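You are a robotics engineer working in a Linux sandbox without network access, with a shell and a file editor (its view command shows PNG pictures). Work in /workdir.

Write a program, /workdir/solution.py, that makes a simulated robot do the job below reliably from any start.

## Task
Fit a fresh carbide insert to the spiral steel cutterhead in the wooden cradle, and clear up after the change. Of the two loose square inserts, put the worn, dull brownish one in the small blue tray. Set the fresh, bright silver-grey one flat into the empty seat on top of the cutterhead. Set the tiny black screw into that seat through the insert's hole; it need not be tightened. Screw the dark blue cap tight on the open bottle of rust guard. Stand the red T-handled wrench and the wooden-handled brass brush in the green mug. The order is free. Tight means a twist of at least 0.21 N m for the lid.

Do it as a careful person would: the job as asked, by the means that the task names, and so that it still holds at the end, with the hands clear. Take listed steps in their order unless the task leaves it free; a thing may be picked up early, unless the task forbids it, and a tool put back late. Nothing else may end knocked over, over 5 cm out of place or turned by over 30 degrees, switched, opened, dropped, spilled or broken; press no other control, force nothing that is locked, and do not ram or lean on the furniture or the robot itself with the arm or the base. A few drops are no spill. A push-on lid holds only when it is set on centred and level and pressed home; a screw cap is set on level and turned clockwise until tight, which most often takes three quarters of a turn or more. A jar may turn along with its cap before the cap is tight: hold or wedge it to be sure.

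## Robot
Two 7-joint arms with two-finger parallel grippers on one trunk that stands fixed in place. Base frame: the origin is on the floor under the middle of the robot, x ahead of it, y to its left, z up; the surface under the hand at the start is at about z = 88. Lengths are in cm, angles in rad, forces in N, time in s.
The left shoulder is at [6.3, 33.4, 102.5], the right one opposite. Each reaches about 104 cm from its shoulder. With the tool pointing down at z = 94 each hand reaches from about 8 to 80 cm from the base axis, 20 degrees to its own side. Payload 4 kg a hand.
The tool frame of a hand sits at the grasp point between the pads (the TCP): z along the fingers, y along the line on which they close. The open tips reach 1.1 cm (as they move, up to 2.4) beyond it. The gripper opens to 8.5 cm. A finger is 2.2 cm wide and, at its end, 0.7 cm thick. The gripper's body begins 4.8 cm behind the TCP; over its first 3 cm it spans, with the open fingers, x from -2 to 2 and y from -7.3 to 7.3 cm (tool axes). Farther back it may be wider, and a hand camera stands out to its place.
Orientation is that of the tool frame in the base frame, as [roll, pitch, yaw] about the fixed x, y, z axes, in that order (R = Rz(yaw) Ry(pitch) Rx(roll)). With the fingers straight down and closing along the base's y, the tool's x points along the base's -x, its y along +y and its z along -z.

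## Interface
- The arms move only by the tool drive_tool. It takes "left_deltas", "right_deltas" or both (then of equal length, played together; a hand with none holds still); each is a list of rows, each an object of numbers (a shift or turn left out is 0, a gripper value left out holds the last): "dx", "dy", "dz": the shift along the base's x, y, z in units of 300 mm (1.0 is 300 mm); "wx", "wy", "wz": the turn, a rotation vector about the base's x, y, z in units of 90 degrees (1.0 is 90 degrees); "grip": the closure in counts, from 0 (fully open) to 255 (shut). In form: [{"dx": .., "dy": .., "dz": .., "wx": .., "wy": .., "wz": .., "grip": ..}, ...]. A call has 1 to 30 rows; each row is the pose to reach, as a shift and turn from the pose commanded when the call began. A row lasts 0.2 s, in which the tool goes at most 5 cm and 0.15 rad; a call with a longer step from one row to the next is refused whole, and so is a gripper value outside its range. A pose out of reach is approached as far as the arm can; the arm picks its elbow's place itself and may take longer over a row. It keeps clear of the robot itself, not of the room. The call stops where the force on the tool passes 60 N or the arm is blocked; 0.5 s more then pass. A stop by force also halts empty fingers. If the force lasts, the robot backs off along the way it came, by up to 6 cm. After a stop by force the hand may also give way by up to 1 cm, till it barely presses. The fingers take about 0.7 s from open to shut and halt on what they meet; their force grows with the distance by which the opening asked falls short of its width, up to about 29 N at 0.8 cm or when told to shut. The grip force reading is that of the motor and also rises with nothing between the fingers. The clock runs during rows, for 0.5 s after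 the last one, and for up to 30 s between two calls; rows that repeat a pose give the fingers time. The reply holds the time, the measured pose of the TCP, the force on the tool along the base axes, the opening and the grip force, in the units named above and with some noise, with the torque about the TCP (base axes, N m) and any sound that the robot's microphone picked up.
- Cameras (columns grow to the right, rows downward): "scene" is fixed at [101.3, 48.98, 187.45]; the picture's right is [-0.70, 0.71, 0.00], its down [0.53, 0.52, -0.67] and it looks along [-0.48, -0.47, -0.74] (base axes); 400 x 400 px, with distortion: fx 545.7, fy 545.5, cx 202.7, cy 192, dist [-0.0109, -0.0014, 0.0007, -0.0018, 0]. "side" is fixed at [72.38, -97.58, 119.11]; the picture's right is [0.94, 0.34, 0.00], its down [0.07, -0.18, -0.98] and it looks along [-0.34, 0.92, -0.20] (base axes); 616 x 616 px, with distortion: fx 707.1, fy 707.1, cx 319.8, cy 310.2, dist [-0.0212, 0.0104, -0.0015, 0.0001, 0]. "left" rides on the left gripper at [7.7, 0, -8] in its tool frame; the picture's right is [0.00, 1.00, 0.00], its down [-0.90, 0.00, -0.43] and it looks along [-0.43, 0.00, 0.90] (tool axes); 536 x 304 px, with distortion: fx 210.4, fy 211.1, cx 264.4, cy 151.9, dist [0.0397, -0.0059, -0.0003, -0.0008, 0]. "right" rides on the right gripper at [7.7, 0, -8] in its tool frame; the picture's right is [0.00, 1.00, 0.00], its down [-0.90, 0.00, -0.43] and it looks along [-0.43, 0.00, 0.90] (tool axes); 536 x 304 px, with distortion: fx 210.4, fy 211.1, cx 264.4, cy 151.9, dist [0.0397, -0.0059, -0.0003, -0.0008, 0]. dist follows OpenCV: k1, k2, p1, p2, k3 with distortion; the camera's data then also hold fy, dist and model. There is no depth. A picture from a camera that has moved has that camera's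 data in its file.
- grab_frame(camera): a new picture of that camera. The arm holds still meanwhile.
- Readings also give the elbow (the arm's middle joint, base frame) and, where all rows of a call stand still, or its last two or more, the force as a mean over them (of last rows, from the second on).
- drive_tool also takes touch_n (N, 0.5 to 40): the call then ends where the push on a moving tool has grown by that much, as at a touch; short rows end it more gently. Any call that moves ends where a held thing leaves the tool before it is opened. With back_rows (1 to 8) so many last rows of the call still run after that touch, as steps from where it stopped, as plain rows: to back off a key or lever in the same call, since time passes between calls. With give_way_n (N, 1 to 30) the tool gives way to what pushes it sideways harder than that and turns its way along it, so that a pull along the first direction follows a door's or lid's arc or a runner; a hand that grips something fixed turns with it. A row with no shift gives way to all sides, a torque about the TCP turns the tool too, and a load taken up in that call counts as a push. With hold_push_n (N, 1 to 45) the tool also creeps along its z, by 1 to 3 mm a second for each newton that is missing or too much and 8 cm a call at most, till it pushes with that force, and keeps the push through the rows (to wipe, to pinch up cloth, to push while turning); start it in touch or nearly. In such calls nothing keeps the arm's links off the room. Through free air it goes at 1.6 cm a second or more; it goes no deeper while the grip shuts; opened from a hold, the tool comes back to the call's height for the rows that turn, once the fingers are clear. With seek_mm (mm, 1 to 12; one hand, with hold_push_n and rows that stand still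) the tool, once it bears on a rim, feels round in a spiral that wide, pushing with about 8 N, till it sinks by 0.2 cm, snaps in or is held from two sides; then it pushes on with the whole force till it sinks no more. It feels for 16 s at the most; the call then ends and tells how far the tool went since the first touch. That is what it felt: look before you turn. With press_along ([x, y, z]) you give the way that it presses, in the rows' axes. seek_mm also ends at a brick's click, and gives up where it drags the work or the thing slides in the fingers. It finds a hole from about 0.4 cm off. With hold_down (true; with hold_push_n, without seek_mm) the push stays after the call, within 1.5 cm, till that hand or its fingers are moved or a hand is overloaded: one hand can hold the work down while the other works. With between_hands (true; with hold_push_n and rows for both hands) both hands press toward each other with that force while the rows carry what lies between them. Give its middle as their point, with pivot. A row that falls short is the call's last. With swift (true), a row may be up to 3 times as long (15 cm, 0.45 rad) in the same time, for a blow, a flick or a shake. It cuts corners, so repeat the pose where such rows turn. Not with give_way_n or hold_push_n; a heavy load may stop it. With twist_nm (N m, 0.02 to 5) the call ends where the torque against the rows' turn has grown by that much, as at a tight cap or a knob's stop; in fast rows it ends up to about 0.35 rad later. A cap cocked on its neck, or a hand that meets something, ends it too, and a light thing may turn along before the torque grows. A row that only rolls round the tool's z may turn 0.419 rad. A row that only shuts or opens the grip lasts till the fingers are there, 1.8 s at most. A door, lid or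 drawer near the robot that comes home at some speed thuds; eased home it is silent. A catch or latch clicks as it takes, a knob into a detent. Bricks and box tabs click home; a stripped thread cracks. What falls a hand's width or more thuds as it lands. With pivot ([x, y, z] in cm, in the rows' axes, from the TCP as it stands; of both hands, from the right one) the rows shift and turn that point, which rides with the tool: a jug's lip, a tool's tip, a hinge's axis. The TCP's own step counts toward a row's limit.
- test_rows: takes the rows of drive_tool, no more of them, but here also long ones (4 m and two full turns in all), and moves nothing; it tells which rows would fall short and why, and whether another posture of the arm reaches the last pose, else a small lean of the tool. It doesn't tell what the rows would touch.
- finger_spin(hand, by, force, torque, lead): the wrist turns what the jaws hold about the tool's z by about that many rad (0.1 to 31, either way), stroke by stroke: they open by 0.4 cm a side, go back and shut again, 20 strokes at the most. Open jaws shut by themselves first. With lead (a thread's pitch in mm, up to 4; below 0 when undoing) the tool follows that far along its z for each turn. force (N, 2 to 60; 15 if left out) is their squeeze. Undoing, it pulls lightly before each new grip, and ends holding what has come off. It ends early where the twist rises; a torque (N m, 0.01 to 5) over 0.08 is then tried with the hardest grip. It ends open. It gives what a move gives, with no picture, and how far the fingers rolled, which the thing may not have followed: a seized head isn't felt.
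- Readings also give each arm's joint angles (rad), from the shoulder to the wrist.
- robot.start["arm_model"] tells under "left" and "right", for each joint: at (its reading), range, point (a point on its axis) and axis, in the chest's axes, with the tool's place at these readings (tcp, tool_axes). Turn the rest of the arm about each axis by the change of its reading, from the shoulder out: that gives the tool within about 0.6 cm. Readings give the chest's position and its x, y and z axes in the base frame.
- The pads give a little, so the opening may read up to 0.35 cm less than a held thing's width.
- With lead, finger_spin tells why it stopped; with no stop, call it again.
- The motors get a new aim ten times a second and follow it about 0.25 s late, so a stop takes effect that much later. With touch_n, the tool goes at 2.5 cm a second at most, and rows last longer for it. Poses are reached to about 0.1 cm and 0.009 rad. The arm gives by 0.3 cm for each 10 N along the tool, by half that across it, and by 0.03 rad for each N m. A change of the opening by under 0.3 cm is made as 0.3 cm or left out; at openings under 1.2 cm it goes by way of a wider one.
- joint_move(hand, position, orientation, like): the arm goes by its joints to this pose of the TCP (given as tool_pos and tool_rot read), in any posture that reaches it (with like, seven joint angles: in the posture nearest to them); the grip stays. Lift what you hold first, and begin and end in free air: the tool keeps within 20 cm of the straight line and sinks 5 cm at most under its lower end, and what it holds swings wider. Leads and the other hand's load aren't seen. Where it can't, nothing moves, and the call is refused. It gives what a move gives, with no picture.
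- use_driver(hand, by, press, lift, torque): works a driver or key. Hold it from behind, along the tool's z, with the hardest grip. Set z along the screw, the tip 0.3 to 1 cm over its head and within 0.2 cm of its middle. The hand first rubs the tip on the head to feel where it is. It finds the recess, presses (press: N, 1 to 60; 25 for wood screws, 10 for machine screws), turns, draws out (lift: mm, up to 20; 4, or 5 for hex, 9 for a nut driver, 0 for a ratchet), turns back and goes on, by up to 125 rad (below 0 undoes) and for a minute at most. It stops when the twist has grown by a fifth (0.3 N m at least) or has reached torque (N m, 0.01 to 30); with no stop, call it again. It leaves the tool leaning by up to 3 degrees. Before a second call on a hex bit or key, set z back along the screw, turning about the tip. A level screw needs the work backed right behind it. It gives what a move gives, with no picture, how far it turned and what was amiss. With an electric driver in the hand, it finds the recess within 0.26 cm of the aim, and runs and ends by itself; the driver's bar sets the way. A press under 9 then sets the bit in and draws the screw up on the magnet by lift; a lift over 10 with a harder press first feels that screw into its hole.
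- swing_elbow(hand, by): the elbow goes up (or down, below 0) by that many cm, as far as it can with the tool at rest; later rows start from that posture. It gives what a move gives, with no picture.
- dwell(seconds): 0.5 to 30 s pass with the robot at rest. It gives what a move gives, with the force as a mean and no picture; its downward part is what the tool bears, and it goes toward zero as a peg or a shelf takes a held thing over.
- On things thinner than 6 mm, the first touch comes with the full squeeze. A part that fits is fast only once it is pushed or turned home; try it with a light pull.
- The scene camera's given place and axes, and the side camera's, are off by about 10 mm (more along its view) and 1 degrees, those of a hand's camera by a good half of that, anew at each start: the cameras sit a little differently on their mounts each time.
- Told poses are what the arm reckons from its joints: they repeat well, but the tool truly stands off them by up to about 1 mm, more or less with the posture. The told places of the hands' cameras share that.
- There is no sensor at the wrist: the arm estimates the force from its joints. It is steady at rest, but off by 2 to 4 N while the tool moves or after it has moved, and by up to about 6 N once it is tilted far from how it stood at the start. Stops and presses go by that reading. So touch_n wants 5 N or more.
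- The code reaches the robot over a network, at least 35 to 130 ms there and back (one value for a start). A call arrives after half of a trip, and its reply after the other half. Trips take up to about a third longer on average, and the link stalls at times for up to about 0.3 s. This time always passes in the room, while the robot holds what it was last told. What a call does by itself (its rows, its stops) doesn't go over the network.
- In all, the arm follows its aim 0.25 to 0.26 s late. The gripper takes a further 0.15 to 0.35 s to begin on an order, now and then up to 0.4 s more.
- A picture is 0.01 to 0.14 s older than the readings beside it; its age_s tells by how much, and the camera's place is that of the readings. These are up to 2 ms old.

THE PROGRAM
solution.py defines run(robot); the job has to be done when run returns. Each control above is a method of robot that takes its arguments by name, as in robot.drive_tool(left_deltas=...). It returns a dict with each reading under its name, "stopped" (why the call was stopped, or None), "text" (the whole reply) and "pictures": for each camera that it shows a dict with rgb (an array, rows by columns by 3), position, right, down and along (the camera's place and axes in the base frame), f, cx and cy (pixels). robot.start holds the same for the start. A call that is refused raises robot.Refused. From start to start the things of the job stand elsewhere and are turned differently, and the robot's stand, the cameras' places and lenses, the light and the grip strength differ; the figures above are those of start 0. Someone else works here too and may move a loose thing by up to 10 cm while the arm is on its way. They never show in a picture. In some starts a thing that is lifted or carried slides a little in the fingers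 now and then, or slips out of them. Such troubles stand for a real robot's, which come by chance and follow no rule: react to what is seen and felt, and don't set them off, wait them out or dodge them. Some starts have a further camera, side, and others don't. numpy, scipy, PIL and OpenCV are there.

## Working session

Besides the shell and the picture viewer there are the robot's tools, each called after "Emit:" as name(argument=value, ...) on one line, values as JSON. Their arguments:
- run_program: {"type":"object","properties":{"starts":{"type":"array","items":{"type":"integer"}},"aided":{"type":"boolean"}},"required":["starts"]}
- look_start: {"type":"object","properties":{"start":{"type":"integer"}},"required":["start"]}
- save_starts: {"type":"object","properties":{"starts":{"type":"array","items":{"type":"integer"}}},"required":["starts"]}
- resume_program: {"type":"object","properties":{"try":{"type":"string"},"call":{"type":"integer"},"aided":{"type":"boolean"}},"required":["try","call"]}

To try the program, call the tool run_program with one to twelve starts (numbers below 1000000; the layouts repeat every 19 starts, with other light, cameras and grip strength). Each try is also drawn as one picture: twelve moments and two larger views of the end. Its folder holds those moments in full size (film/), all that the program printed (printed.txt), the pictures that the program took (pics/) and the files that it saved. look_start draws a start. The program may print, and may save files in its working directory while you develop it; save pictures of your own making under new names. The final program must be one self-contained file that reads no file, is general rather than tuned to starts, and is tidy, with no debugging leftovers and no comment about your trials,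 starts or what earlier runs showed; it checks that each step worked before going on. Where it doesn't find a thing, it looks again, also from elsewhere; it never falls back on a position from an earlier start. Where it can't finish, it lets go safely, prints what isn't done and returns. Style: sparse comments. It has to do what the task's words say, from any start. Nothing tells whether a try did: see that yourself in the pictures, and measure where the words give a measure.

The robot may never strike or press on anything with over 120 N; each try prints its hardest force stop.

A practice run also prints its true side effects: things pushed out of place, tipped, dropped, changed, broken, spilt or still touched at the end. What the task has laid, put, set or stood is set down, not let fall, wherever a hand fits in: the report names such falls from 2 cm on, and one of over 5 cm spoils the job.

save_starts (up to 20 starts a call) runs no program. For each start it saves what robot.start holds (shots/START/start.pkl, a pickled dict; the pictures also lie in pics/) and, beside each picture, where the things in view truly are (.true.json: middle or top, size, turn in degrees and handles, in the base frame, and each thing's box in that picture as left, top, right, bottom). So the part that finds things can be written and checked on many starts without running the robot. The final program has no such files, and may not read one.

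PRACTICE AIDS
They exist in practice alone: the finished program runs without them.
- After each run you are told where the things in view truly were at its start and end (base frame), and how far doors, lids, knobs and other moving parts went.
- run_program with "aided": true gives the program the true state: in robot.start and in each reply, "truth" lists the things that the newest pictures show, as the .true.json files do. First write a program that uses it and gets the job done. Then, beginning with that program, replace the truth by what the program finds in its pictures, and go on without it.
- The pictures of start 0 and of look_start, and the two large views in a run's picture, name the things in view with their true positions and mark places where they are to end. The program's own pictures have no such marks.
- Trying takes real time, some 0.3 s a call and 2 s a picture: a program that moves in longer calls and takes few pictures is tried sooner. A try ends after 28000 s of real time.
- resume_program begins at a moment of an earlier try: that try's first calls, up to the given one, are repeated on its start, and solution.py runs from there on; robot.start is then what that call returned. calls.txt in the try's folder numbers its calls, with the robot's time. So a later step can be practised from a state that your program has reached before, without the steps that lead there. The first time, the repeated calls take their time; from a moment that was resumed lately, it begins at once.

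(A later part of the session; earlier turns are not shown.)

```bash
cd /workdir; cat src/g_job.py
```

```text
Plan = namedtuple("Plan", "score arm pose width direct name spot")
TIPS_DOWN = BENCH + 2.38
OPENINGS = {"worn": 2.3, "fresh": 2.3, "screw": 1.9, "cap": 4.6}
RELEASES = {"worn": 2.3, "fresh": 1.9, "screw": 1.5, "cap": 5.0, "wrench": 1.4, "brush": 4.5}


def rod_grasps(name, spot):
    """Ways to grip a lying tool: (TCP pose in its frame, opening, whether it can be stood up from there)."""
    def grasp(point, R, width, thick):
        corners = np.array([(x, y, fingertip(thick) - 0.4) for x in (-0.7, 0.7) for y in (-1, 1)]) * [1, width / 2 + 0.7, 1]
        low = (corners @ R[2]).min() - 0.4
        return np.array(point) + R[:, 2] * (0.2 - RODS[name].high - low) / R[2, 2], R

    for flip in (0, PI):
        if name == "wrench":
            for (x, tilt), roll in product(((7.6, 0.68), (7.85, 0.56)), (0, 0.15, -0.15)):
                R = turn([roll, 0, 0]) @ turn([0, tilt, 0]) @ attitude(flip)
                yield grasp((x, 0, 0), R, 2.0, 0.55), 2.0, True
            for tilt in (0, -0.3, -0.6):
                yield grasp((7.0, 0, 0), turn([0, tilt, 0]) @ attitude(flip), 2.0, 0.55), 2.0, False
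            for y, tilt in product((-2.4, 2.4), (0, 0.35, -0.35, 0.65, -0.65)):
                yield grasp((11, y, 0), turn([tilt, 0, 0]) @ attitude(flip + PI / 2), 3.6, 2.0), 3.6, False
        else:
            for x, tilt, roll in product((14.0, 17.5), (0.65, 0.45, 0.25, 0.0), (0, 0.22, -0.22)):
                R = turn([roll, 0, 0]) @ turn([0, tilt, 0]) @ attitude(flip)
                yield grasp((x, 0, 0), R, 2.3, 1.1), 2.3, True


class Job(Cell):
    """The steps of the job."""

    def goal_poses(self, name):
        """Tool poses at which a small thing can be set into its place."""
        if name == "worn":
            tray = self.find("tray")
            return [(at_height(tray.p, TIPS_DOWN + 0.3), attitude(tray.yaw + a)) for a in around(8)]
        if name == "cap":
            return [(self.find("bottle").p + UP * 2, attitude(a)) for a in around(8)]
        seat = self.find("seat")
        return [(seat.p + UP * 2.6, attitude(seat.yaw + a)) for a in (PI / 2, -PI / 2)]

    def goal_pose(self, name, arm):
        skip = {"worn": "tray", "cap": "bottle"}.get(name, "seat"), name
        return best((arm.ease([pose, raised(pose, 4)], OPENINGS[name], skip=skip), pose) for pose in self.goal_poses(name))

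    def plan_small(self, name, spot):
        plans, width = [], OPENINGS[name]
        for arm in self.arms:
            there = self.goal_pose(name, arm)[0]
            if name == "cap":
                there = min(there, self.holds(arm.other)[0][0])
            for yaw, lean in product(spot.yaw + around(4 if name in ("worn", "fresh") else 16), (0, 0.22, -0.22, 0.42, -0.42)):
                R = attitude(yaw, lean)
                corner = R @ [-0.6 * np.sign(lean), 0, TIPS_DOWN - BENCH - 0.5]
                pose = at_height(spot.p, BENCH + 0.5) - corner, R
                here = arm.ease([pose, backed(pose, 3), raised(backed(pose, 3), 2.5)], width, skip=(name,))
                direct = there > -1 and not lean
                score = here + 0.5 * min(there, 1.1) if direct else min(here, 0.6) - 0.3 - 0.3 * abs(lean) - (there < -1)
                plans.append(Plan(score, arm, pose, width, direct, name, spot._replace(yaw=yaw)))
        return best(plans)

    def holds(self, arm, company=False):
        """Poses for a hand round the bottle, each with its ease, the best first."""
        bottle = self.find("bottle")
        poses = [(at_height(bottle.p, BENCH + high), attitude(yaw, PI / 2 - slant))
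                 for yaw in around(24) for high, slant in ((7.5, 0.25), (7.0, 0.42))]
        return ranked((arm.ease([pose, backed(pose, 6), backed(pose, 11)], WIDE, NOTHING, ("bottle", "cap"), 3.0, company), pose)
                      for pose in poses)

    def stand_frame(self, name, balls, facing):
        """Where to stand a tool for a hand that points along facing: (room on the way down, frame)."""
        floor, ahead = at_height(self.find("mug").p, BENCH + MUG_FLOOR + 0.2), heading(facing)
        upright = np.array([UP, np.cross(-ahead, UP), -ahead]).T
        if name == "wrench":
            return 1.0, (floor - ahead * 3.0 + upright[:, 1] * 0.8, turn(np.cross(UP, ahead) * 0.54) @ upright)
        section = balls[balls[:, 0] < 1.0]
        middle = upright @ [0, (balls[:, 1].max() + balls[:, 1].min()) / 2, 0]
        feet = (floor - middle + heading(around(18)) * np.arange(0.3, 2.2, 0.3)[:, None, None]).reshape(-1, 1, 1, 3)
        passing = feet + np.outer(np.arange(0, 12, 0.6), UP)[:, None] + section[:, :3] @ upright.T
        rooms = (self.distance(passing, only=("mug", "wrench")) - section[:, 3]).min((1, 2))
        return rooms.max(), (feet[rooms.argmax(), 0, 0], upright)

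    def plan_stand(self, name, arm, grip, balls):
        """The best tool pose for standing up a tool that is held at grip (the TCP in its frame)."""
        options = []
        for facing in around(24):
            pose = compose((self.find("mug").p - UP * 8.6, np.array([UP, np.cross(UP, heading(facing)), -heading(facing)]).T), grip)
            if name == "brush" and min(arm.chain.comfort(pose), arm.chain.comfort(raised(pose, 12))) < 0:
                continue
            room, frame = self.stand_frame(name, balls, facing)
            pose = compose(frame, grip)
            poses = [raised(pose, by) for by in (0, 4, 8, 12)] + [backed(pose, by) for by in (1.5, 3, 7)]
            ease = arm.ease(poses, RELEASES[name], skip=(name,), want=0.25 if name == "wrench" else 1.5)
            options.append((ease - 1.5 * max(0.0, 0.7 - room), pose))
        return best(options or [(-9.0, None)])

    def plan_rod(self, name, spot):
        plans = []
        for arm, (grip, width, direct) in product(self.arms, rod_grasps(name, spot)):
            pose = compose(rod_frame(spot), grip)
            ease = arm.ease([pose, backed(pose, 3), raised(backed(pose, 3), 3)], width, skip=(name,), want=1.0)
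            plans.append(Plan(ease, arm, pose, width, direct, name, spot))
        plans = ranked(plans)
        options = [plans[0]._replace(score=plans[0].score - 1.5, direct=False)]
        for plan in [plan for plan in plans if plan.direct and plan.score > 0]:
            if plan.score <= best(options).score:
                break
            grip = compose(invert(rod_frame(spot)), plan.pose)
            options.append(plan._replace(score=min(plan.score, self.plan_stand(name, plan.arm, grip, rod_balls(name, spot))[0])))
            if options[-1].score > 0.8:
                break
        return best(options)

    def plan(self, name, spot):
        return (self.plan_rod if name in RODS else self.plan_small)(name, spot)

    def approach(self, name):
        """Bring a hand close over a thing, looking again as it comes; returns the plan to grip it."""
        for _ in range(6):
            plan = self.plan(name, self.find(name))
            if plan.score < -2.2:
                break
            arm = plan.arm
            grip = compose(invert(rod_frame(plan.spot)), plan.pose)
            arm.other.park()
            arm.grip(plan.width)
            arm.go(raised(backed(plan.pose, 3), 2.5))
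            for high in (3.0, 1.8):
                seen = self.sight(name, arm)
                if seen is None or apart(seen.p, plan.spot.p) > 1.2:
                    break
                seen = seen._replace(yaw=plan.spot.yaw + wrap(seen.yaw - plan.spot.yaw, SYMMETRY[name]))
                if abs(seen.yaw - plan.spot.yaw) > 0.3:
                    break
                plan = plan._replace(spot=seen, pose=compose(rod_frame(seen), grip))
                if high < 2:
                    return plan
                arm.line(backed(plan.pose, 2.0), 1.5)
            arm.line(raised(arm.pose, 3))
        raise Trouble(f"no way to get at the {name}")

    def squeeze_lightly(self, arm, size, ask, least, **options):
        """Close on a tiny part with little force: a hard grip shoots it out."""
        floor = arm.pose[0][2]
        for _ in range(7):
            arm.grip(size + 0.4, 4, **options)
            arm.grip(ask, 4, **options)
            if least < arm.squeeze < 12 or arm.pose[0][2] > floor + 0.17:
                return
            ask += 0.02 if arm.squeeze >= 12 else -0.02

    def take(self, name):
        """Grip a thing and lift it a little; returns the arm that holds it."""
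        plan = self.approach(name)
        arm, pose = plan.arm, plan.pose
        if name in ("worn", "fresh"):
            arm.settle(raised(pose, 0.5))
            arm.feel(-UP * 1.2)
            self.squeeze_lightly(arm, INSERT_SIDE - 0.05, INSERT_SIDE - 0.08, 3.0, hold_push_n=5)
        elif name == "screw":
            arm.settle(raised(pose, 0.28))
            self.squeeze_lightly(arm, SCREW_WIDE, SCREW_WIDE - 0.1, 0.8)
        else:
            arm.settle(raised(pose, 0.25 if name == "cap" else 0.1), 0.1)
            arm.grip(0.0)
        arm.held = plan
        arm.grasp = compose(invert((at_height(pose[0], arm.pose[0][2]), pose[1])), rod_frame(plan.spot))
        del self.spots[name], self.shapes[name]
        arm.line(raised(pose, 3.0), 0.5)
        self.check_load(arm)
        if name not in RODS:
            self.measure_load(arm)
        return arm

    def let_go(self, arm, width=None):
        arm.grip(width or RELEASES[arm.held.name], 3)
        (p, R), arm.held = compose(arm.pose, arm.grasp), None
        return Spot(p, bearing(R[:, 0]))

    def lay_down(self, arm, spot):
        """Set the held thing on the bench as it lay before."""
        held = arm.held
        pose = compose(rod_frame(spot), invert(arm.grasp))
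        arm.go(raised(pose, 2.0))
        arm.line(raised(pose, 0.6), 0.7)
        arm.feel(-UP * 1.0)
        self.let_go(arm, held.width)
        arm.line(raised(backed(pose, 3), 2), 1.0)
        self.note(held.name, spot)

    def relay_spot(self, arm):
        """A bare place within this arm's reach from which the held thing can be taken to its goal."""
        held, grip = arm.held, invert(arm.grasp)
        body = rod_balls(held.name, held.spot) if held.name in RODS else np.array([[0, 0, 0.5, 2.0]])
        options = []
        for x, y, yaw in product(range(30, 72, 3), range(-45, 46, 3), around(8) if held.name in RODS else [held.spot.yaw]):
            spot = held.spot._replace(p=np.array([x, y, held.spot.p[2]]), yaw=yaw)
            balls = placed(body, rod_frame(spot))
            room = (self.distance(balls[:, :3]) - balls[:, 3]).min()
            if room > 1.2:
                ease = arm.ease([compose(rod_frame(spot), grip)], held.width)
                if ease > 0.3:
                    options.append((min(room, 3.5) - 0.04 * apart(spot.p, held.spot.p), spot))
        for _, spot in ranked(options):
            plan = self.plan(held.name, spot)
            if plan.direct and plan.score > 0.5:
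                return spot
        raise Trouble(f"no place to hand the {held.name} on")

    def fetch(self, name):
        """Take a thing in a grip that can bring it to its goal, by way of the bench if need be."""
        for _ in range(3):
            arm = self.take(name)
            if arm.held.direct:
                return arm
            self.lay_down(arm, self.relay_spot(arm))
        raise Trouble(f"no grip brings the {name} to its place")

    def hover(self, arm, target, high):
        """Carry the held thing over its goal and see the goal there."""
        name = arm.held.name
        for _ in range(4):
            before, (ease, pose) = self.find(target), self.goal_pose(name, arm)
            if ease < -1:
                break
            arm.go(raised(pose, high))
            seen = self.sight(target, arm)
            if seen and apart(seen.p, before.p) < 1.5:
                return pose[0] + seen.p - before.p, turn(UP * wrap(seen.yaw - before.yaw, SYMMETRY[target])) @ pose[1]
        raise Trouble(f"no way to bring the {name} to the {target}")

    def discard_worn(self):
        arm = self.fetch("worn")
        pose = self.hover(arm, "tray", 4.0)
        self.check_load(arm)
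        arm.line(raised(pose, 0.7), 1.0)
        arm.feel(-UP * 1.4)
        spot = self.let_go(arm)
        arm.line(raised(pose, 3.0), 1.0)
        self.confirm("worn", arm, spot, 0.6)

    def fill_seat(self, name):
        arm = self.fetch(name)
        pose = self.hover(arm, "seat", 3.5)
        arm.line((pose[0] + UP * 3.5 - heading(self.find("seat").yaw) * 8, pose[1]), 1.5)
        self.measure_load(arm)
        arm.line(raised(pose, 3.5), 1.5)
        arm.line(raised(pose, 1.6), 1.0)
        seat = self.sight("seat", arm) or self.find("seat")
        self.check_load(arm)
        aim = seat.p + heading(seat.yaw) * (0.11 if name == "fresh" else 0.04) - pose[1][:, 0] * arm.grasp[0][0]
        above = at_height(aim, pose[0][2] + 0.55), pose[1]
        for _ in range(4):
            arm.settle(above, 0.05)
            arm.feel(-UP * 1.2, force=5.0)
            if apart(arm.pose[0], aim) < 0.09:
                break
        self.let_go(arm)
        arm.line(raised(pose, 2.0), 0.7)
        self.confirm(name, arm, seat._replace(p=seat.p + UP * TOPS[name]), 0.2)

    def steady_bottle(self, holder):
        """Close the free hand round the bottle, watched by the hand that hovers over it."""
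        holder.grip(WIDE)
        for _ in range(4):
            before, poses = self.find("bottle"), [pose for ease, pose in self.holds(holder, True)[:10] if ease > -0.5]
            if not poses:
                break
            pose = next((pose for pose in poses if holder.can_go(backed(pose, 11))), poses[0])
            holder.go(backed(pose, 11))
            seen = self.sight("bottle", holder.other)
            if seen and apart(seen.p, before.p) < 1.0:
                pose = pose[0] + seen.p - before.p, pose[1]
                holder.line(pose, 1.5)
                for width in (BOTTLE_WIDE + 0.5, 0.0):
                    holder.grip(width)
                if abs(holder.opening - BOTTLE_WIDE) < 0.8:
                    return pose
                holder.grip(WIDE)
                holder.line(backed(pose, 11), 1.5)
            self.hover(holder.other, "bottle", 7.0)
        raise Trouble("no way to hold the bottle")

    def close_bottle(self):
        arm = self.fetch("cap")
        pose = self.hover(arm, "bottle", 7.0)
        hold = self.steady_bottle(arm.other)
        bottle = self.sight("bottle", arm) or self.find("bottle")
        self.check_load(arm)
        arm.settle((at_height(bottle.p - pose[1][:, 0] * arm.grasp[0][0], bottle.p[2] + 3.2), pose[1]), 0.08)
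        arm.feel(-UP * 2.5, 0.15)
        self.screw_on(arm)
        self.let_go(arm)
        arm.line(raised(arm.pose, 6), 1.5)
        arm.other.grip(WIDE)
        arm.other.line(backed(hold, 11), 1.5)
        self.confirm("cap", arm, bottle._replace(p=bottle.p + UP * 0.35), 0.4)

    def screw_on(self, arm):
        for _ in range(3):
            reply = self.call("finger_spin", hand=arm.side, by=8.0, force=25, torque=0.35, lead=3.0)
            if "twist" in reply["text"]:
                break

    def stand(self, name):
        arm = self.fetch(name)
        balls = rod_balls(name, arm.held.spot)
        for _ in range(4):
            grasp, before = arm.grasp, self.find("mug")
            ease, pose = self.plan_stand(name, arm, invert(grasp), balls)
            if ease < -0.3:
                break
            inward = unit(at_height(compose(pose, grasp)[1][:, 0], 0)) * (0.9 if name == "wrench" else 0.0)
            arm.go((pose[0] + inward + UP * 12, pose[1]))
            self.look_at(before.p + UP * 3, 28, arm.other, axis=pose[1][:, 1])
            seen = self.sight("mug", arm.other)
            self.check_load(arm)
            self.measure_load(arm, [arm.other.look()])
            if seen is None or apart(seen.p, before.p) > 1.0 or norm(arm.grasp[0] - grasp[0]) > 0.8:
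                continue
            pose = pose[0] + seen.p - before.p - pose[1] @ (arm.grasp[0] - grasp[0]), pose[1]
            arm.line((pose[0] + inward + UP * 11.5, pose[1]), 1.0)
            if not arm.feel(-UP * 9.5, 0.45):
                arm.line(raised(pose, 1.2), 0.5)
                arm.feel(-UP * 2.4, force=12.0 if name == "wrench" else 6.0)
                self.let_go(arm)
                arm.line(backed(pose, 7), 1.0)
                return self.confirm_standing(name, arm)
            arm.line((pose[0] + inward + UP * 12, pose[1]), 1.5)
        raise Trouble(f"no way to stand the {name} in the mug")

    def recover(self):
        """Get the hands into free air and set down what is still held."""
        for arm in self.arms:
            if not arm.held and arm.pose[0][2] < BENCH + 22:
                arm.grip(WIDE if arm.opening > 4.5 else max(arm.opening, 2.3))
                arm.play(sweep(arm.pose, backed(arm.pose, 11 if arm.opening > 6 else 5), 1.5))
        for arm in self.arms:
            for fresh_place in (False, True):
                if arm.held:
                    with suppress(Trouble):
                        arm.other.park()
                        self.lay_down(arm, self.relay_spot(arm) if fresh_place else arm.held.spot)

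    def work(self):
        steps = {"cap": self.close_bottle, "worn": self.discard_worn, "fresh": lambda: self.fill_seat("fresh"),
                 "screw": lambda: self.fill_seat("screw"), "wrench": lambda: self.stand("wrench"),
                 "brush": lambda: self.stand("brush")}
        for arm in self.arms:
            arm.reset()
        self.survey(TOPS)
        done = set()
        for name, step in steps.items():
            for _ in range(3):
                if name in done or name == "screw" and "fresh" not in done:
                    continue
                try:
                    step()
                    done.add(name)
                except Trouble as trouble:
                    print(trouble)
                    self.recover()
        for arm in self.arms:
            arm.park()
        return [name for name in steps if name not in done]


def run(robot):
    left = Job(robot).work()
    print(f"not done: {', '.join(left)}" if left else "all done")
```

```bash
cd /workdir; cat src/c_arm.py src/f_cell.py
```

```text
class Arm:
    """Motion of one arm and its gripper."""

    def __init__(self, cell, side):
        self.cell, self.side, self.sign = cell, side, 1 if side == "left" else -1
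        self.chain = Chain(cell.state, side)
        self.held = self.grasp = self.other = self.wood = None
        first = cell.state["pictures"][side]
        axes = Rotation.from_matrix(np.array([first["right"], first["down"], first["along"]], float).T).as_matrix()
        self.mount = compose(invert(self.pose), (np.array(first["position"], float), axes))

    def read(self, name):
        return np.array(self.cell.state[f"{self.side}_{name}"], float)

    @property
    def pose(self):
        return self.read("tool_pos"), Rotation.from_euler("xyz", self.read("tool_rot")).as_matrix()

    @property
    def opening(self):
        return float(self.read("opening"))

    @property
    def squeeze(self):
        return float(self.read("finger_force"))

    @property
    def load(self):
        return placed(rod_balls(self.held.name, self.held.spot), self.grasp) if self.held and self.held.name in RODS else NOTHING

    def look(self):
        return View(self.cell.call("grab_frame", camera=self.side)["pictures"][self.side], self)

    def calibrate(self, views):
        """Learn the colour of the bench, and the camera's true place from how it sees the open fingers."""
        shades = np.vstack([view.shades()[:190:3, 150:390:3].reshape(-1, 3) for view in views])
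        self.wood = np.median(shades[shades[:, 0] > np.median(shades[:, 0]) - 0.15], 0)
        own = copy(views[0])
        brightest = np.max([view.rgb.mean(2) for view in views if abs(view.opening - own.opening) < 0.2], 0).astype(np.float32)
        (own.position, own.axes), own.paints, own.free = self.mount, {"dark": -brightest / 100}, np.ones_like(brightest)
        edges = [("dark", edge) for edge in finger_edges(own.opening)]
        frame, _ = snap([own], edges[:6], (np.zeros(3), np.eye(3)), (1, 1, 1, 0, 0, 0), (24, 20, 16, 10, 6, 4))
        frame, share = snap([own], edges, frame, (3, 3, 3, 0.05, 0.05, 0.05), (3, 2, 1.5, 1.5, 1.5))
        if share > 0.7:
            self.mount = compose(invert(frame), self.mount)
        for view in views:
            view.adopt(self.mount, self.wood)

    def eye_pose(self, eye, R):
        """The tool pose that puts the camera at eye."""
        return np.asarray(eye, float) - R @ self.mount[0], R

    def play(self, poses, width=None, **options):
        """Drive through poses; returns why the arm stopped, or None."""
        p0, R0 = self.pose
        for first in range(0, len(poses), 30):
            part = poses[first:first + 30]
            rows = [dict(zip(("dx", "dy", "dz", "wx", "wy", "wz"),
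                             np.r_[(p - p0) / 30, turn_vector(R @ R0.T) / (PI / 2)].tolist())) for p, R in part]
            if width is not None:
                for row in rows:
                    row["grip"] = float(np.clip(255 * (1 - width / WIDE), 0, 255))
            reply = self.cell.call("drive_tool", **{f"{self.side}_deltas": rows}, **options)
            if reply["stopped"] or "out of reach" in reply["text"]:
                return reply["stopped"] or "out of reach"
            p0, R0 = part[-1]
        return None

    def grip(self, width, rows=1, **options):
        self.play([self.pose] * rows, width, **options)

    def line(self, goal, pace=4.0, **options):
        """Go straight to goal; a stop on the way is trouble."""
        for _ in range(3):
            stop = self.play(sweep(self.pose, goal, pace) + [goal], **options)
            if not stop:
                return
            if "held thing" not in stop:
                break
            if self.held:
                self.cell.check_load(self)
        raise Trouble(f"{self.side} arm: {stop}")

    def feel(self, shift, pace=0.1, force=6.0):
        """Shift the tool until it touches; returns whether it did."""
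        p, R = self.pose
        stop = self.play(sweep((p, R), (p + shift, R), pace), touch_n=force)
        if stop and "reach" in stop:
            raise Trouble(f"{self.side} arm: {stop}")
        return bool(stop)

    def settle(self, goal, within=0.06):
        """Come to goal closely; very short moves are not made, so each correction goes by way of a hop."""
        self.line(goal, 1.0)
        for _ in range(4):
            if apart(self.pose[0], goal[0]) < within and abs(self.pose[0][2] - goal[0][2]) < 2 * within:
                break
            self.play([raised(goal, 0.3)] * 2 + [goal] * 2)

    def balls(self, poses, elbows, width, load):
        """For each pose, the balls of the hand, the forearm and the load."""
        hand = hand_balls(width)
        shares = np.array([0.2, 0.4, 0.6, 0.8, 1.0])[:, None]
        return np.array([np.vstack([
            placed(hand, pose), np.c_[self.chain.wrist(pose) * (1 - shares) + elbow * shares, np.full(5, 5.0)],
            placed(load, pose)]) for pose, elbow in zip(poses, elbows)])

    def body(self, laden=True):
        elbow, shares = self.read("elbow"), np.linspace(0, 0.8, 5)[:, None]
        upper = np.c_[self.chain.shoulder * (1 - shares) + elbow * shares, np.full(5, 6.0)]
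        balls = self.balls([self.pose], [elbow], self.opening, self.load if laden else NOTHING)[0]
        return np.vstack([balls[:FINGER_BALLS:2] + [0, 0, 0, 0.5], balls[FINGER_BALLS:], upper])

    def room(self, poses, elbows, width, load, skip=(), company=True):
        """For each pose, the least distance to the things on the bench and to the other arm."""
        balls = self.balls(poses, elbows, width, load)
        gaps = self.cell.distance(balls[..., :3], skip) - balls[..., 3]
        bulk = slice(FINGER_BALLS, balls.shape[1] - len(load))
        gaps[:, bulk] = np.minimum(gaps[:, bulk], 3 * (balls[:, bulk, 2] - balls[:, bulk, 3] - CLUTTER + 1.0))
        if company:
            gaps = np.minimum(gaps, cloud(self.other.body())(balls[..., :3]) - balls[..., 3] - 1.0)
        return gaps.min(1)

    def ease(self, poses, width, load=NOTHING, skip=(), want=1.5, company=False):
        """How well the arm can stand at these poses: 1 with room to spare, below 0 if it cannot."""
        found = [self.chain.posture(pose) for pose in poses]
        if any(posture is None for posture in found):
            return -9.0
        slack = min(self.chain.slack(q) for q, _ in found)
        if slack < 0.05:
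            return slack - 5.0
        room = self.room(poses, [elbow for _, elbow in found], width, load, skip, company).min()
        return min((slack - 0.05) / 0.4, room / want, 1.0) + 0.05 * min(slack, 1.0)

    def lifted(self, pose, z):
        """The pose at least as high as z, drawn toward the shoulder as far as the reach asks."""
        p, R = at_height(pose[0], max(z, pose[0][2])), pose[1]
        inward = unit(at_height(self.chain.shoulder - self.chain.wrist(pose), 0))
        limit = min(self.chain.upper + self.chain.fore - 2.5, max(norm(self.chain.wrist(pose) - self.chain.shoulder), 68))
        for _ in range(40):
            if norm(self.chain.wrist((p, R)) - self.chain.shoulder) <= limit + 0.01 or p[2] == pose[0][2]:
                break
            p = p + inward
        return p, R

    def route(self, q, start, goal, pace, skip):
        """The lowest path with room to spare, else the best one; returns its merit, poses and last joint angles."""
        choice = (-99.0, [], q)
        hand = np.vstack([hand_balls(self.opening)[:FINGER_BALLS], self.load])
        ends = [self.room([pose], [self.chain.shoulder + UP * 40], self.opening, self.load, skip)[0] for pose in (start, goal)]
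        for z in (BENCH + 8, BENCH + 14, BENCH + 18, BENCH + 23, BENCH + 29, BENCH + 36, BENCH + 43):
            top, over = self.lifted(start, z), self.lifted(goal, z)
            rise = [pose for a, b in self.stairs(start, top) for pose in sweep(a, b, 0.7 * pace)]
            fall = [pose for b, a in self.stairs(goal, over)[::-1] for pose in sweep(a, b, 0.7 * pace)]
            across = self.chain.glide(top, over, pace) or sweep(top, over, pace)
            path = rise + across + fall
            end, slack, elbows = self.chain.follow(q, path)
            if len(elbows) < len(path):
                continue
            wanted = np.r_[np.full(len(rise), min(0.8, ends[0] - 0.4)), np.full(len(across), 2.5),
                           np.full(len(fall), min(0.8, ends[1] - 0.4))]
            for pose, end_room in zip((start, goal), ends):
                gone = np.array([norm(p - pose[0]) + 8 * norm(R - pose[1]) for p, R in path])
                wanted = np.minimum(wanted, min(1.0, end_room - 0.4) + 0.15 * gone)
            spare = (self.room(path, elbows, self.opening, self.load, skip) - wanted).min()
            lowest = min((lambda b: (b[:, 2] - b[:, 3]).min())(placed(hand, pose)) for pose in across)
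            merit = min(spare, 20 * (slack - 0.03), lowest - CLUTTER - 0.3)
            if merit > choice[0]:
                choice = merit, path, end
            if merit >= 0:
                break
        return choice

    @staticmethod
    def stairs(low, high):
        """Legs from a pose to its lifted one, straight up at first."""
        climb = high[0][2] - low[0][2]
        if climb < 0.01:
            return []
        if apart(low[0], high[0]) < 0.01 or climb < 3:
            return [(low, high)]
        return [(low, raised(low, 2.5)), (raised(low, 2.5), high)]

    def leap(self, pose):
        """Go by the joints into the tidy posture; returns whether the robot agreed."""
        found = self.chain.posture(pose)
        try:
            return found is not None and not self.cell.call(
                "joint_move", hand=self.side, position=pose[0].tolist(), like=found[0].tolist(),
                orientation=Rotation.from_matrix(pose[1]).as_euler("xyz").tolist())["stopped"]
        except self.cell.robot.Refused:
            return False

    def tidy(self, q, pose):
        found = self.chain.posture(pose)
        return found is not None and abs(q[2]) < 0.8 and abs(q[6] - found[0][6]) < 1.6

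    def reset(self, pace=4.0):
        """Rise to free air and take the tidy posture there."""
        home = at_height(self.chain.shoulder + heading(self.sign * 0.2) * 38, BENCH + 36), attitude(self.sign * 0.2)
        top = self.lifted(self.pose, BENCH + 34)
        self.play([pose for a, b in self.stairs(self.pose, top) for pose in sweep(a, b, pace)] or [top])
        if not self.leap(home):
            self.play(self.route(self.read("joint angles"), self.pose, home, pace, ())[1] or [self.pose])
            self.leap(home)

    def can_go(self, goal):
        return self.route(self.read("joint angles"), self.pose, goal, 4.0, ())[0] > -0.3

    def go(self, goal, pace=4.0, skip=()):
        """Travel to goal clear of everything known."""
        fresh = False
        for _ in range(5):
            merit, path, q = self.route(self.read("joint angles"), self.pose, goal, pace, skip)
            untidy = not self.held and not self.other.held and not self.tidy(q, goal)
            if (merit < -0.3 or untidy) and not fresh:
                self.reset(pace)
                fresh = True
                continue
            if merit < -1.0:
                break
            stop = self.play(path + [goal])
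            if not stop:
                if norm(self.pose[0] - goal[0]) > 0.3:
                    self.line(goal)
                return
            if "held thing" in stop:
                if self.held:
                    self.cell.check_load(self)
            elif fresh or "reach" not in stop:
                raise Trouble(f"{self.side} arm: {stop}")
        raise Trouble(f"the {self.side} arm finds no way there")

    def make_way(self):
        if not self.held:
            self.park()

    def park(self):
        goal = at_height(self.chain.shoulder + heading(self.sign * 0.8) * 34, BENCH + 34), attitude(self.sign * 0.8)
        if norm(self.pose[0] - goal[0]) > 2:
            self.go(goal)


class Cell:
    """The robot and what it knows of the bench."""

    def __init__(self, robot):
        self.robot, self.state = robot, dict(robot.start)
        self.arms = right, left = Arm(self, "right"), Arm(self, "left")
        right.other, left.other = left, right
        self.spots, self.last, self.stood, self.surveys = {}, {}, {}, 0
        self.shapes = {"robot": [post(np.array([-6.0, 0, 0]), 4.0, 250),
                                 *(post(arm.chain.shoulder, 6.0, arm.chain.shoulder[2] + 5) for arm in self.arms)]}

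    def call(self, name, **arguments):
        reply = getattr(self.robot, name)(**arguments)
        if "time_s" in reply:
            self.state.update(reply)
        return reply

    def note(self, name, spot):
        self.spots[name], self.shapes[name] = spot, shapes_of(name, spot)
        return spot

    def distance(self, points, skip=(), only=None):
        names = [name for name in self.shapes if name not in skip and (only is None or name in only)]
        return np.min([shape(points) for name in names for shape in self.shapes[name]], axis=0)

    def sweep_bench(self, arm, shift):
        views = []
        arm.other.park()
        for i, (x, y) in enumerate(((36, 48), (60, 38), (36, 26), (62, 16), (36, 4), (60, -4))):
            if i % 3 == 0:
                arm.grip(2.3 if i else WIDE)
            eye = np.array([x, y * arm.sign, BENCH + 33]) + shift
            arm.go(arm.eye_pose(eye, attitude(-arm.sign * PI / 2, 0.44)))
            views.append(arm.look())
        if arm.wood is None:
            arm.calibrate(views)
        return views

    def survey(self, names):
        """Look over the whole bench, each time from other places."""
        shift = np.array([(0, 0, 0), (-10, 5, 0), (-5, -6, -2)][self.surveys % 3])
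        self.surveys += 1
        views = [view for arm in self.arms[::-1] for view in self.sweep_bench(arm, shift)]
        for name in names:
            self.locate(name, views, WHOLE_BENCH, 12)
        if "clutter" not in self.shapes:
            loose = [body for name, spot in self.spots.items() if name != "seat"
                     for body in bodies_of(name, rod_frame(spot), spot.side)]
            self.shapes["clutter"] = [carve([view.without(loose) for view in views])]

    def locate(self, name, views, window, count):
        """Note where the views show a thing in this window of the bench; None if they do not."""
        others = [other for other in self.spots if other != name]
        found = [(merit, spot) for merit, spot in sightings(name, views, window, count)
                 if self.distance(spot.p - UP * 0.1, only=("robot", *others)) > 0]
        if not found:
            return None
        spot = best(found)[1]
        return self.note(name, spot._replace(yaw=handle_yaw(views, spot)) if name == "mug" else spot)

    def glance(self, arm):
        """A view with what the hands hold and what stands in the mug screened off."""
        held = [bodies_of(each.held.name, compose(each.pose, each.grasp), each.held.spot.side, 0.1)
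                for each in self.arms if each.held]
        return arm.look().without(sum(held + [bodies_of(name, frame, margin=0.4) for name, frame in self.stood.items()], []))

    def sight(self, name, arm):
        """See from where the arm stands whether a thing is still in its place or near it."""
        views, known = [self.glance(arm)], self.find(name)
        spot = recognise(views, known.p, [name])[1] if name in SPECKS else fitted(name, views, known)
        if spot.score > LEAST_SHARE[name] and apart(spot.p, known.p) < 1.2:
            return self.note(name, spot)
        spot = self.locate(name, views, (known.p[:2], (12, 12)), 4)
        if spot is None:
            self.last[name] = self.spots.pop(name).p
        return spot

    def look_at(self, point, far, arm=None, unlike=(), axis=None):
        """Aim a camera at point from this far, unlike some views or as nearly along an axis as it can; returns its arm."""
        options = []
        for each in [arm] if arm else [each for each in self.arms if not each.held]:
            here = each.pose
            for yaw, lean in product(around(12), (0.15, 0.45, 0.8, 1.15)):
                R = attitude(yaw, lean)
                gaze = R @ each.mount[1] @ unit([0, -0.15, 1])
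                pose = each.eye_pose(point - gaze * far, R)
                cost = norm(pose[0] - here[0]) / 150 + norm(turn_vector(R @ here[1].T)) / 12
                cost += 0.2 * abs(lean - 0.3) if axis is None else 0.7 - abs(gaze @ axis)
                cost += sum(max(0.0, 0.6 - norm(unit(point - view.position) - gaze)) for view in unlike)
                ease = each.ease([pose], each.opening, each.load, want=4.0, company=bool(each.other.held))
                options.append((min(ease, 1.0) - cost, each, pose))
        options = ranked(option for option in options if option[0] > -1.5)[:8]
        if not options:
            raise Trouble("no way to look there")
        arm = options[0][1]
        arm.other.make_way()
        poses = [pose for _, each, pose in options if each is arm]
        arm.go(next((pose for pose in poses if arm.can_go(pose)), poses[0]))
        return arm

    def find(self, name):
        """Where a thing is; one that is lost is looked for round its last place, then all over the bench."""
        if name in self.last and name not in self.spots:
            views, place = [], at_height(self.last[name], BENCH + TOPS[name] / 2)
            for far in (30, 26, 34):
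                views.append(self.glance(self.look_at(place, far + TOPS[name] / 2, unlike=views)))
                if len(views) > 1 and self.locate(name, views, (place[:2], (16, 16)), 6):
                    break
        if name not in self.spots and not any(arm.held for arm in self.arms):
            self.survey([name])
        if name not in self.spots:
            raise Trouble(f"the {name} is nowhere to be seen")
        return self.spots[name]

    def measure_load(self, arm, views=()):
        """See where the held thing sits in the fingers; returns the share of its outline made out."""
        name = arm.held.name
        slack, reaches = (((1.5, 0.1, 0.5, 0, 0.2, 0), (12, 8, 5, 3, 2)) if name in RODS else
                          ((0.3, 0.02, 0, 0, 0, 0), (5, 3, 2, 1.5)))
        parts = looks_of(name, arm.held.spot.side)[1]
        frame, share = snap([arm.look(), *views], parts, compose(arm.pose, arm.grasp), slack, reaches)
        if share > (0.5 if name in RODS else 0.7):
            arm.grasp = compose(invert(arm.pose), frame)
        return share

    def check_load(self, arm):
        """The loss of the held thing is trouble."""
        name = arm.held.name
        if not (arm.squeeze > 0.6 or self.measure_load(arm) > 0.8 if name in SPECKS else arm.opening > 0.25):
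            self.last[name], arm.held = arm.pose[0], None
            raise Trouble(f"the {name} slipped out")

    def confirm(self, name, arm, spot, within):
        """See that a thing rests where it was set."""
        seen = fitted(name, [arm.look()], spot)
        if seen.score < 0.45 or apart(seen.p, spot.p) > within:
            self.last[name] = spot.p
            raise Trouble(f"the {name} is not where it was set")

    def confirm_standing(self, name, arm):
        """See from two sides that a tool stands in the mug, and note the room it takes."""
        mug = self.find("mug")
        views = [each.look() for each in self.arms]
        self.shapes[name] = [post(mug.p, 5.0, BENCH + (12.5 if name == "wrench" else 21))]
        for attempt in range(3):
            if attempt:
                views.append(self.look_at(mug.p, 30, unlike=views).look())
            frame, share = standing(name, views, mug)
            if share > 0.65:
                self.stood[name], self.shapes[name] = frame, [cloud(placed(RODS[name].balls, frame))]
                return
        del self.shapes[name]
        self.last[name] = mug.p
        raise Trouble(f"the {name} does not stand in the mug")
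```

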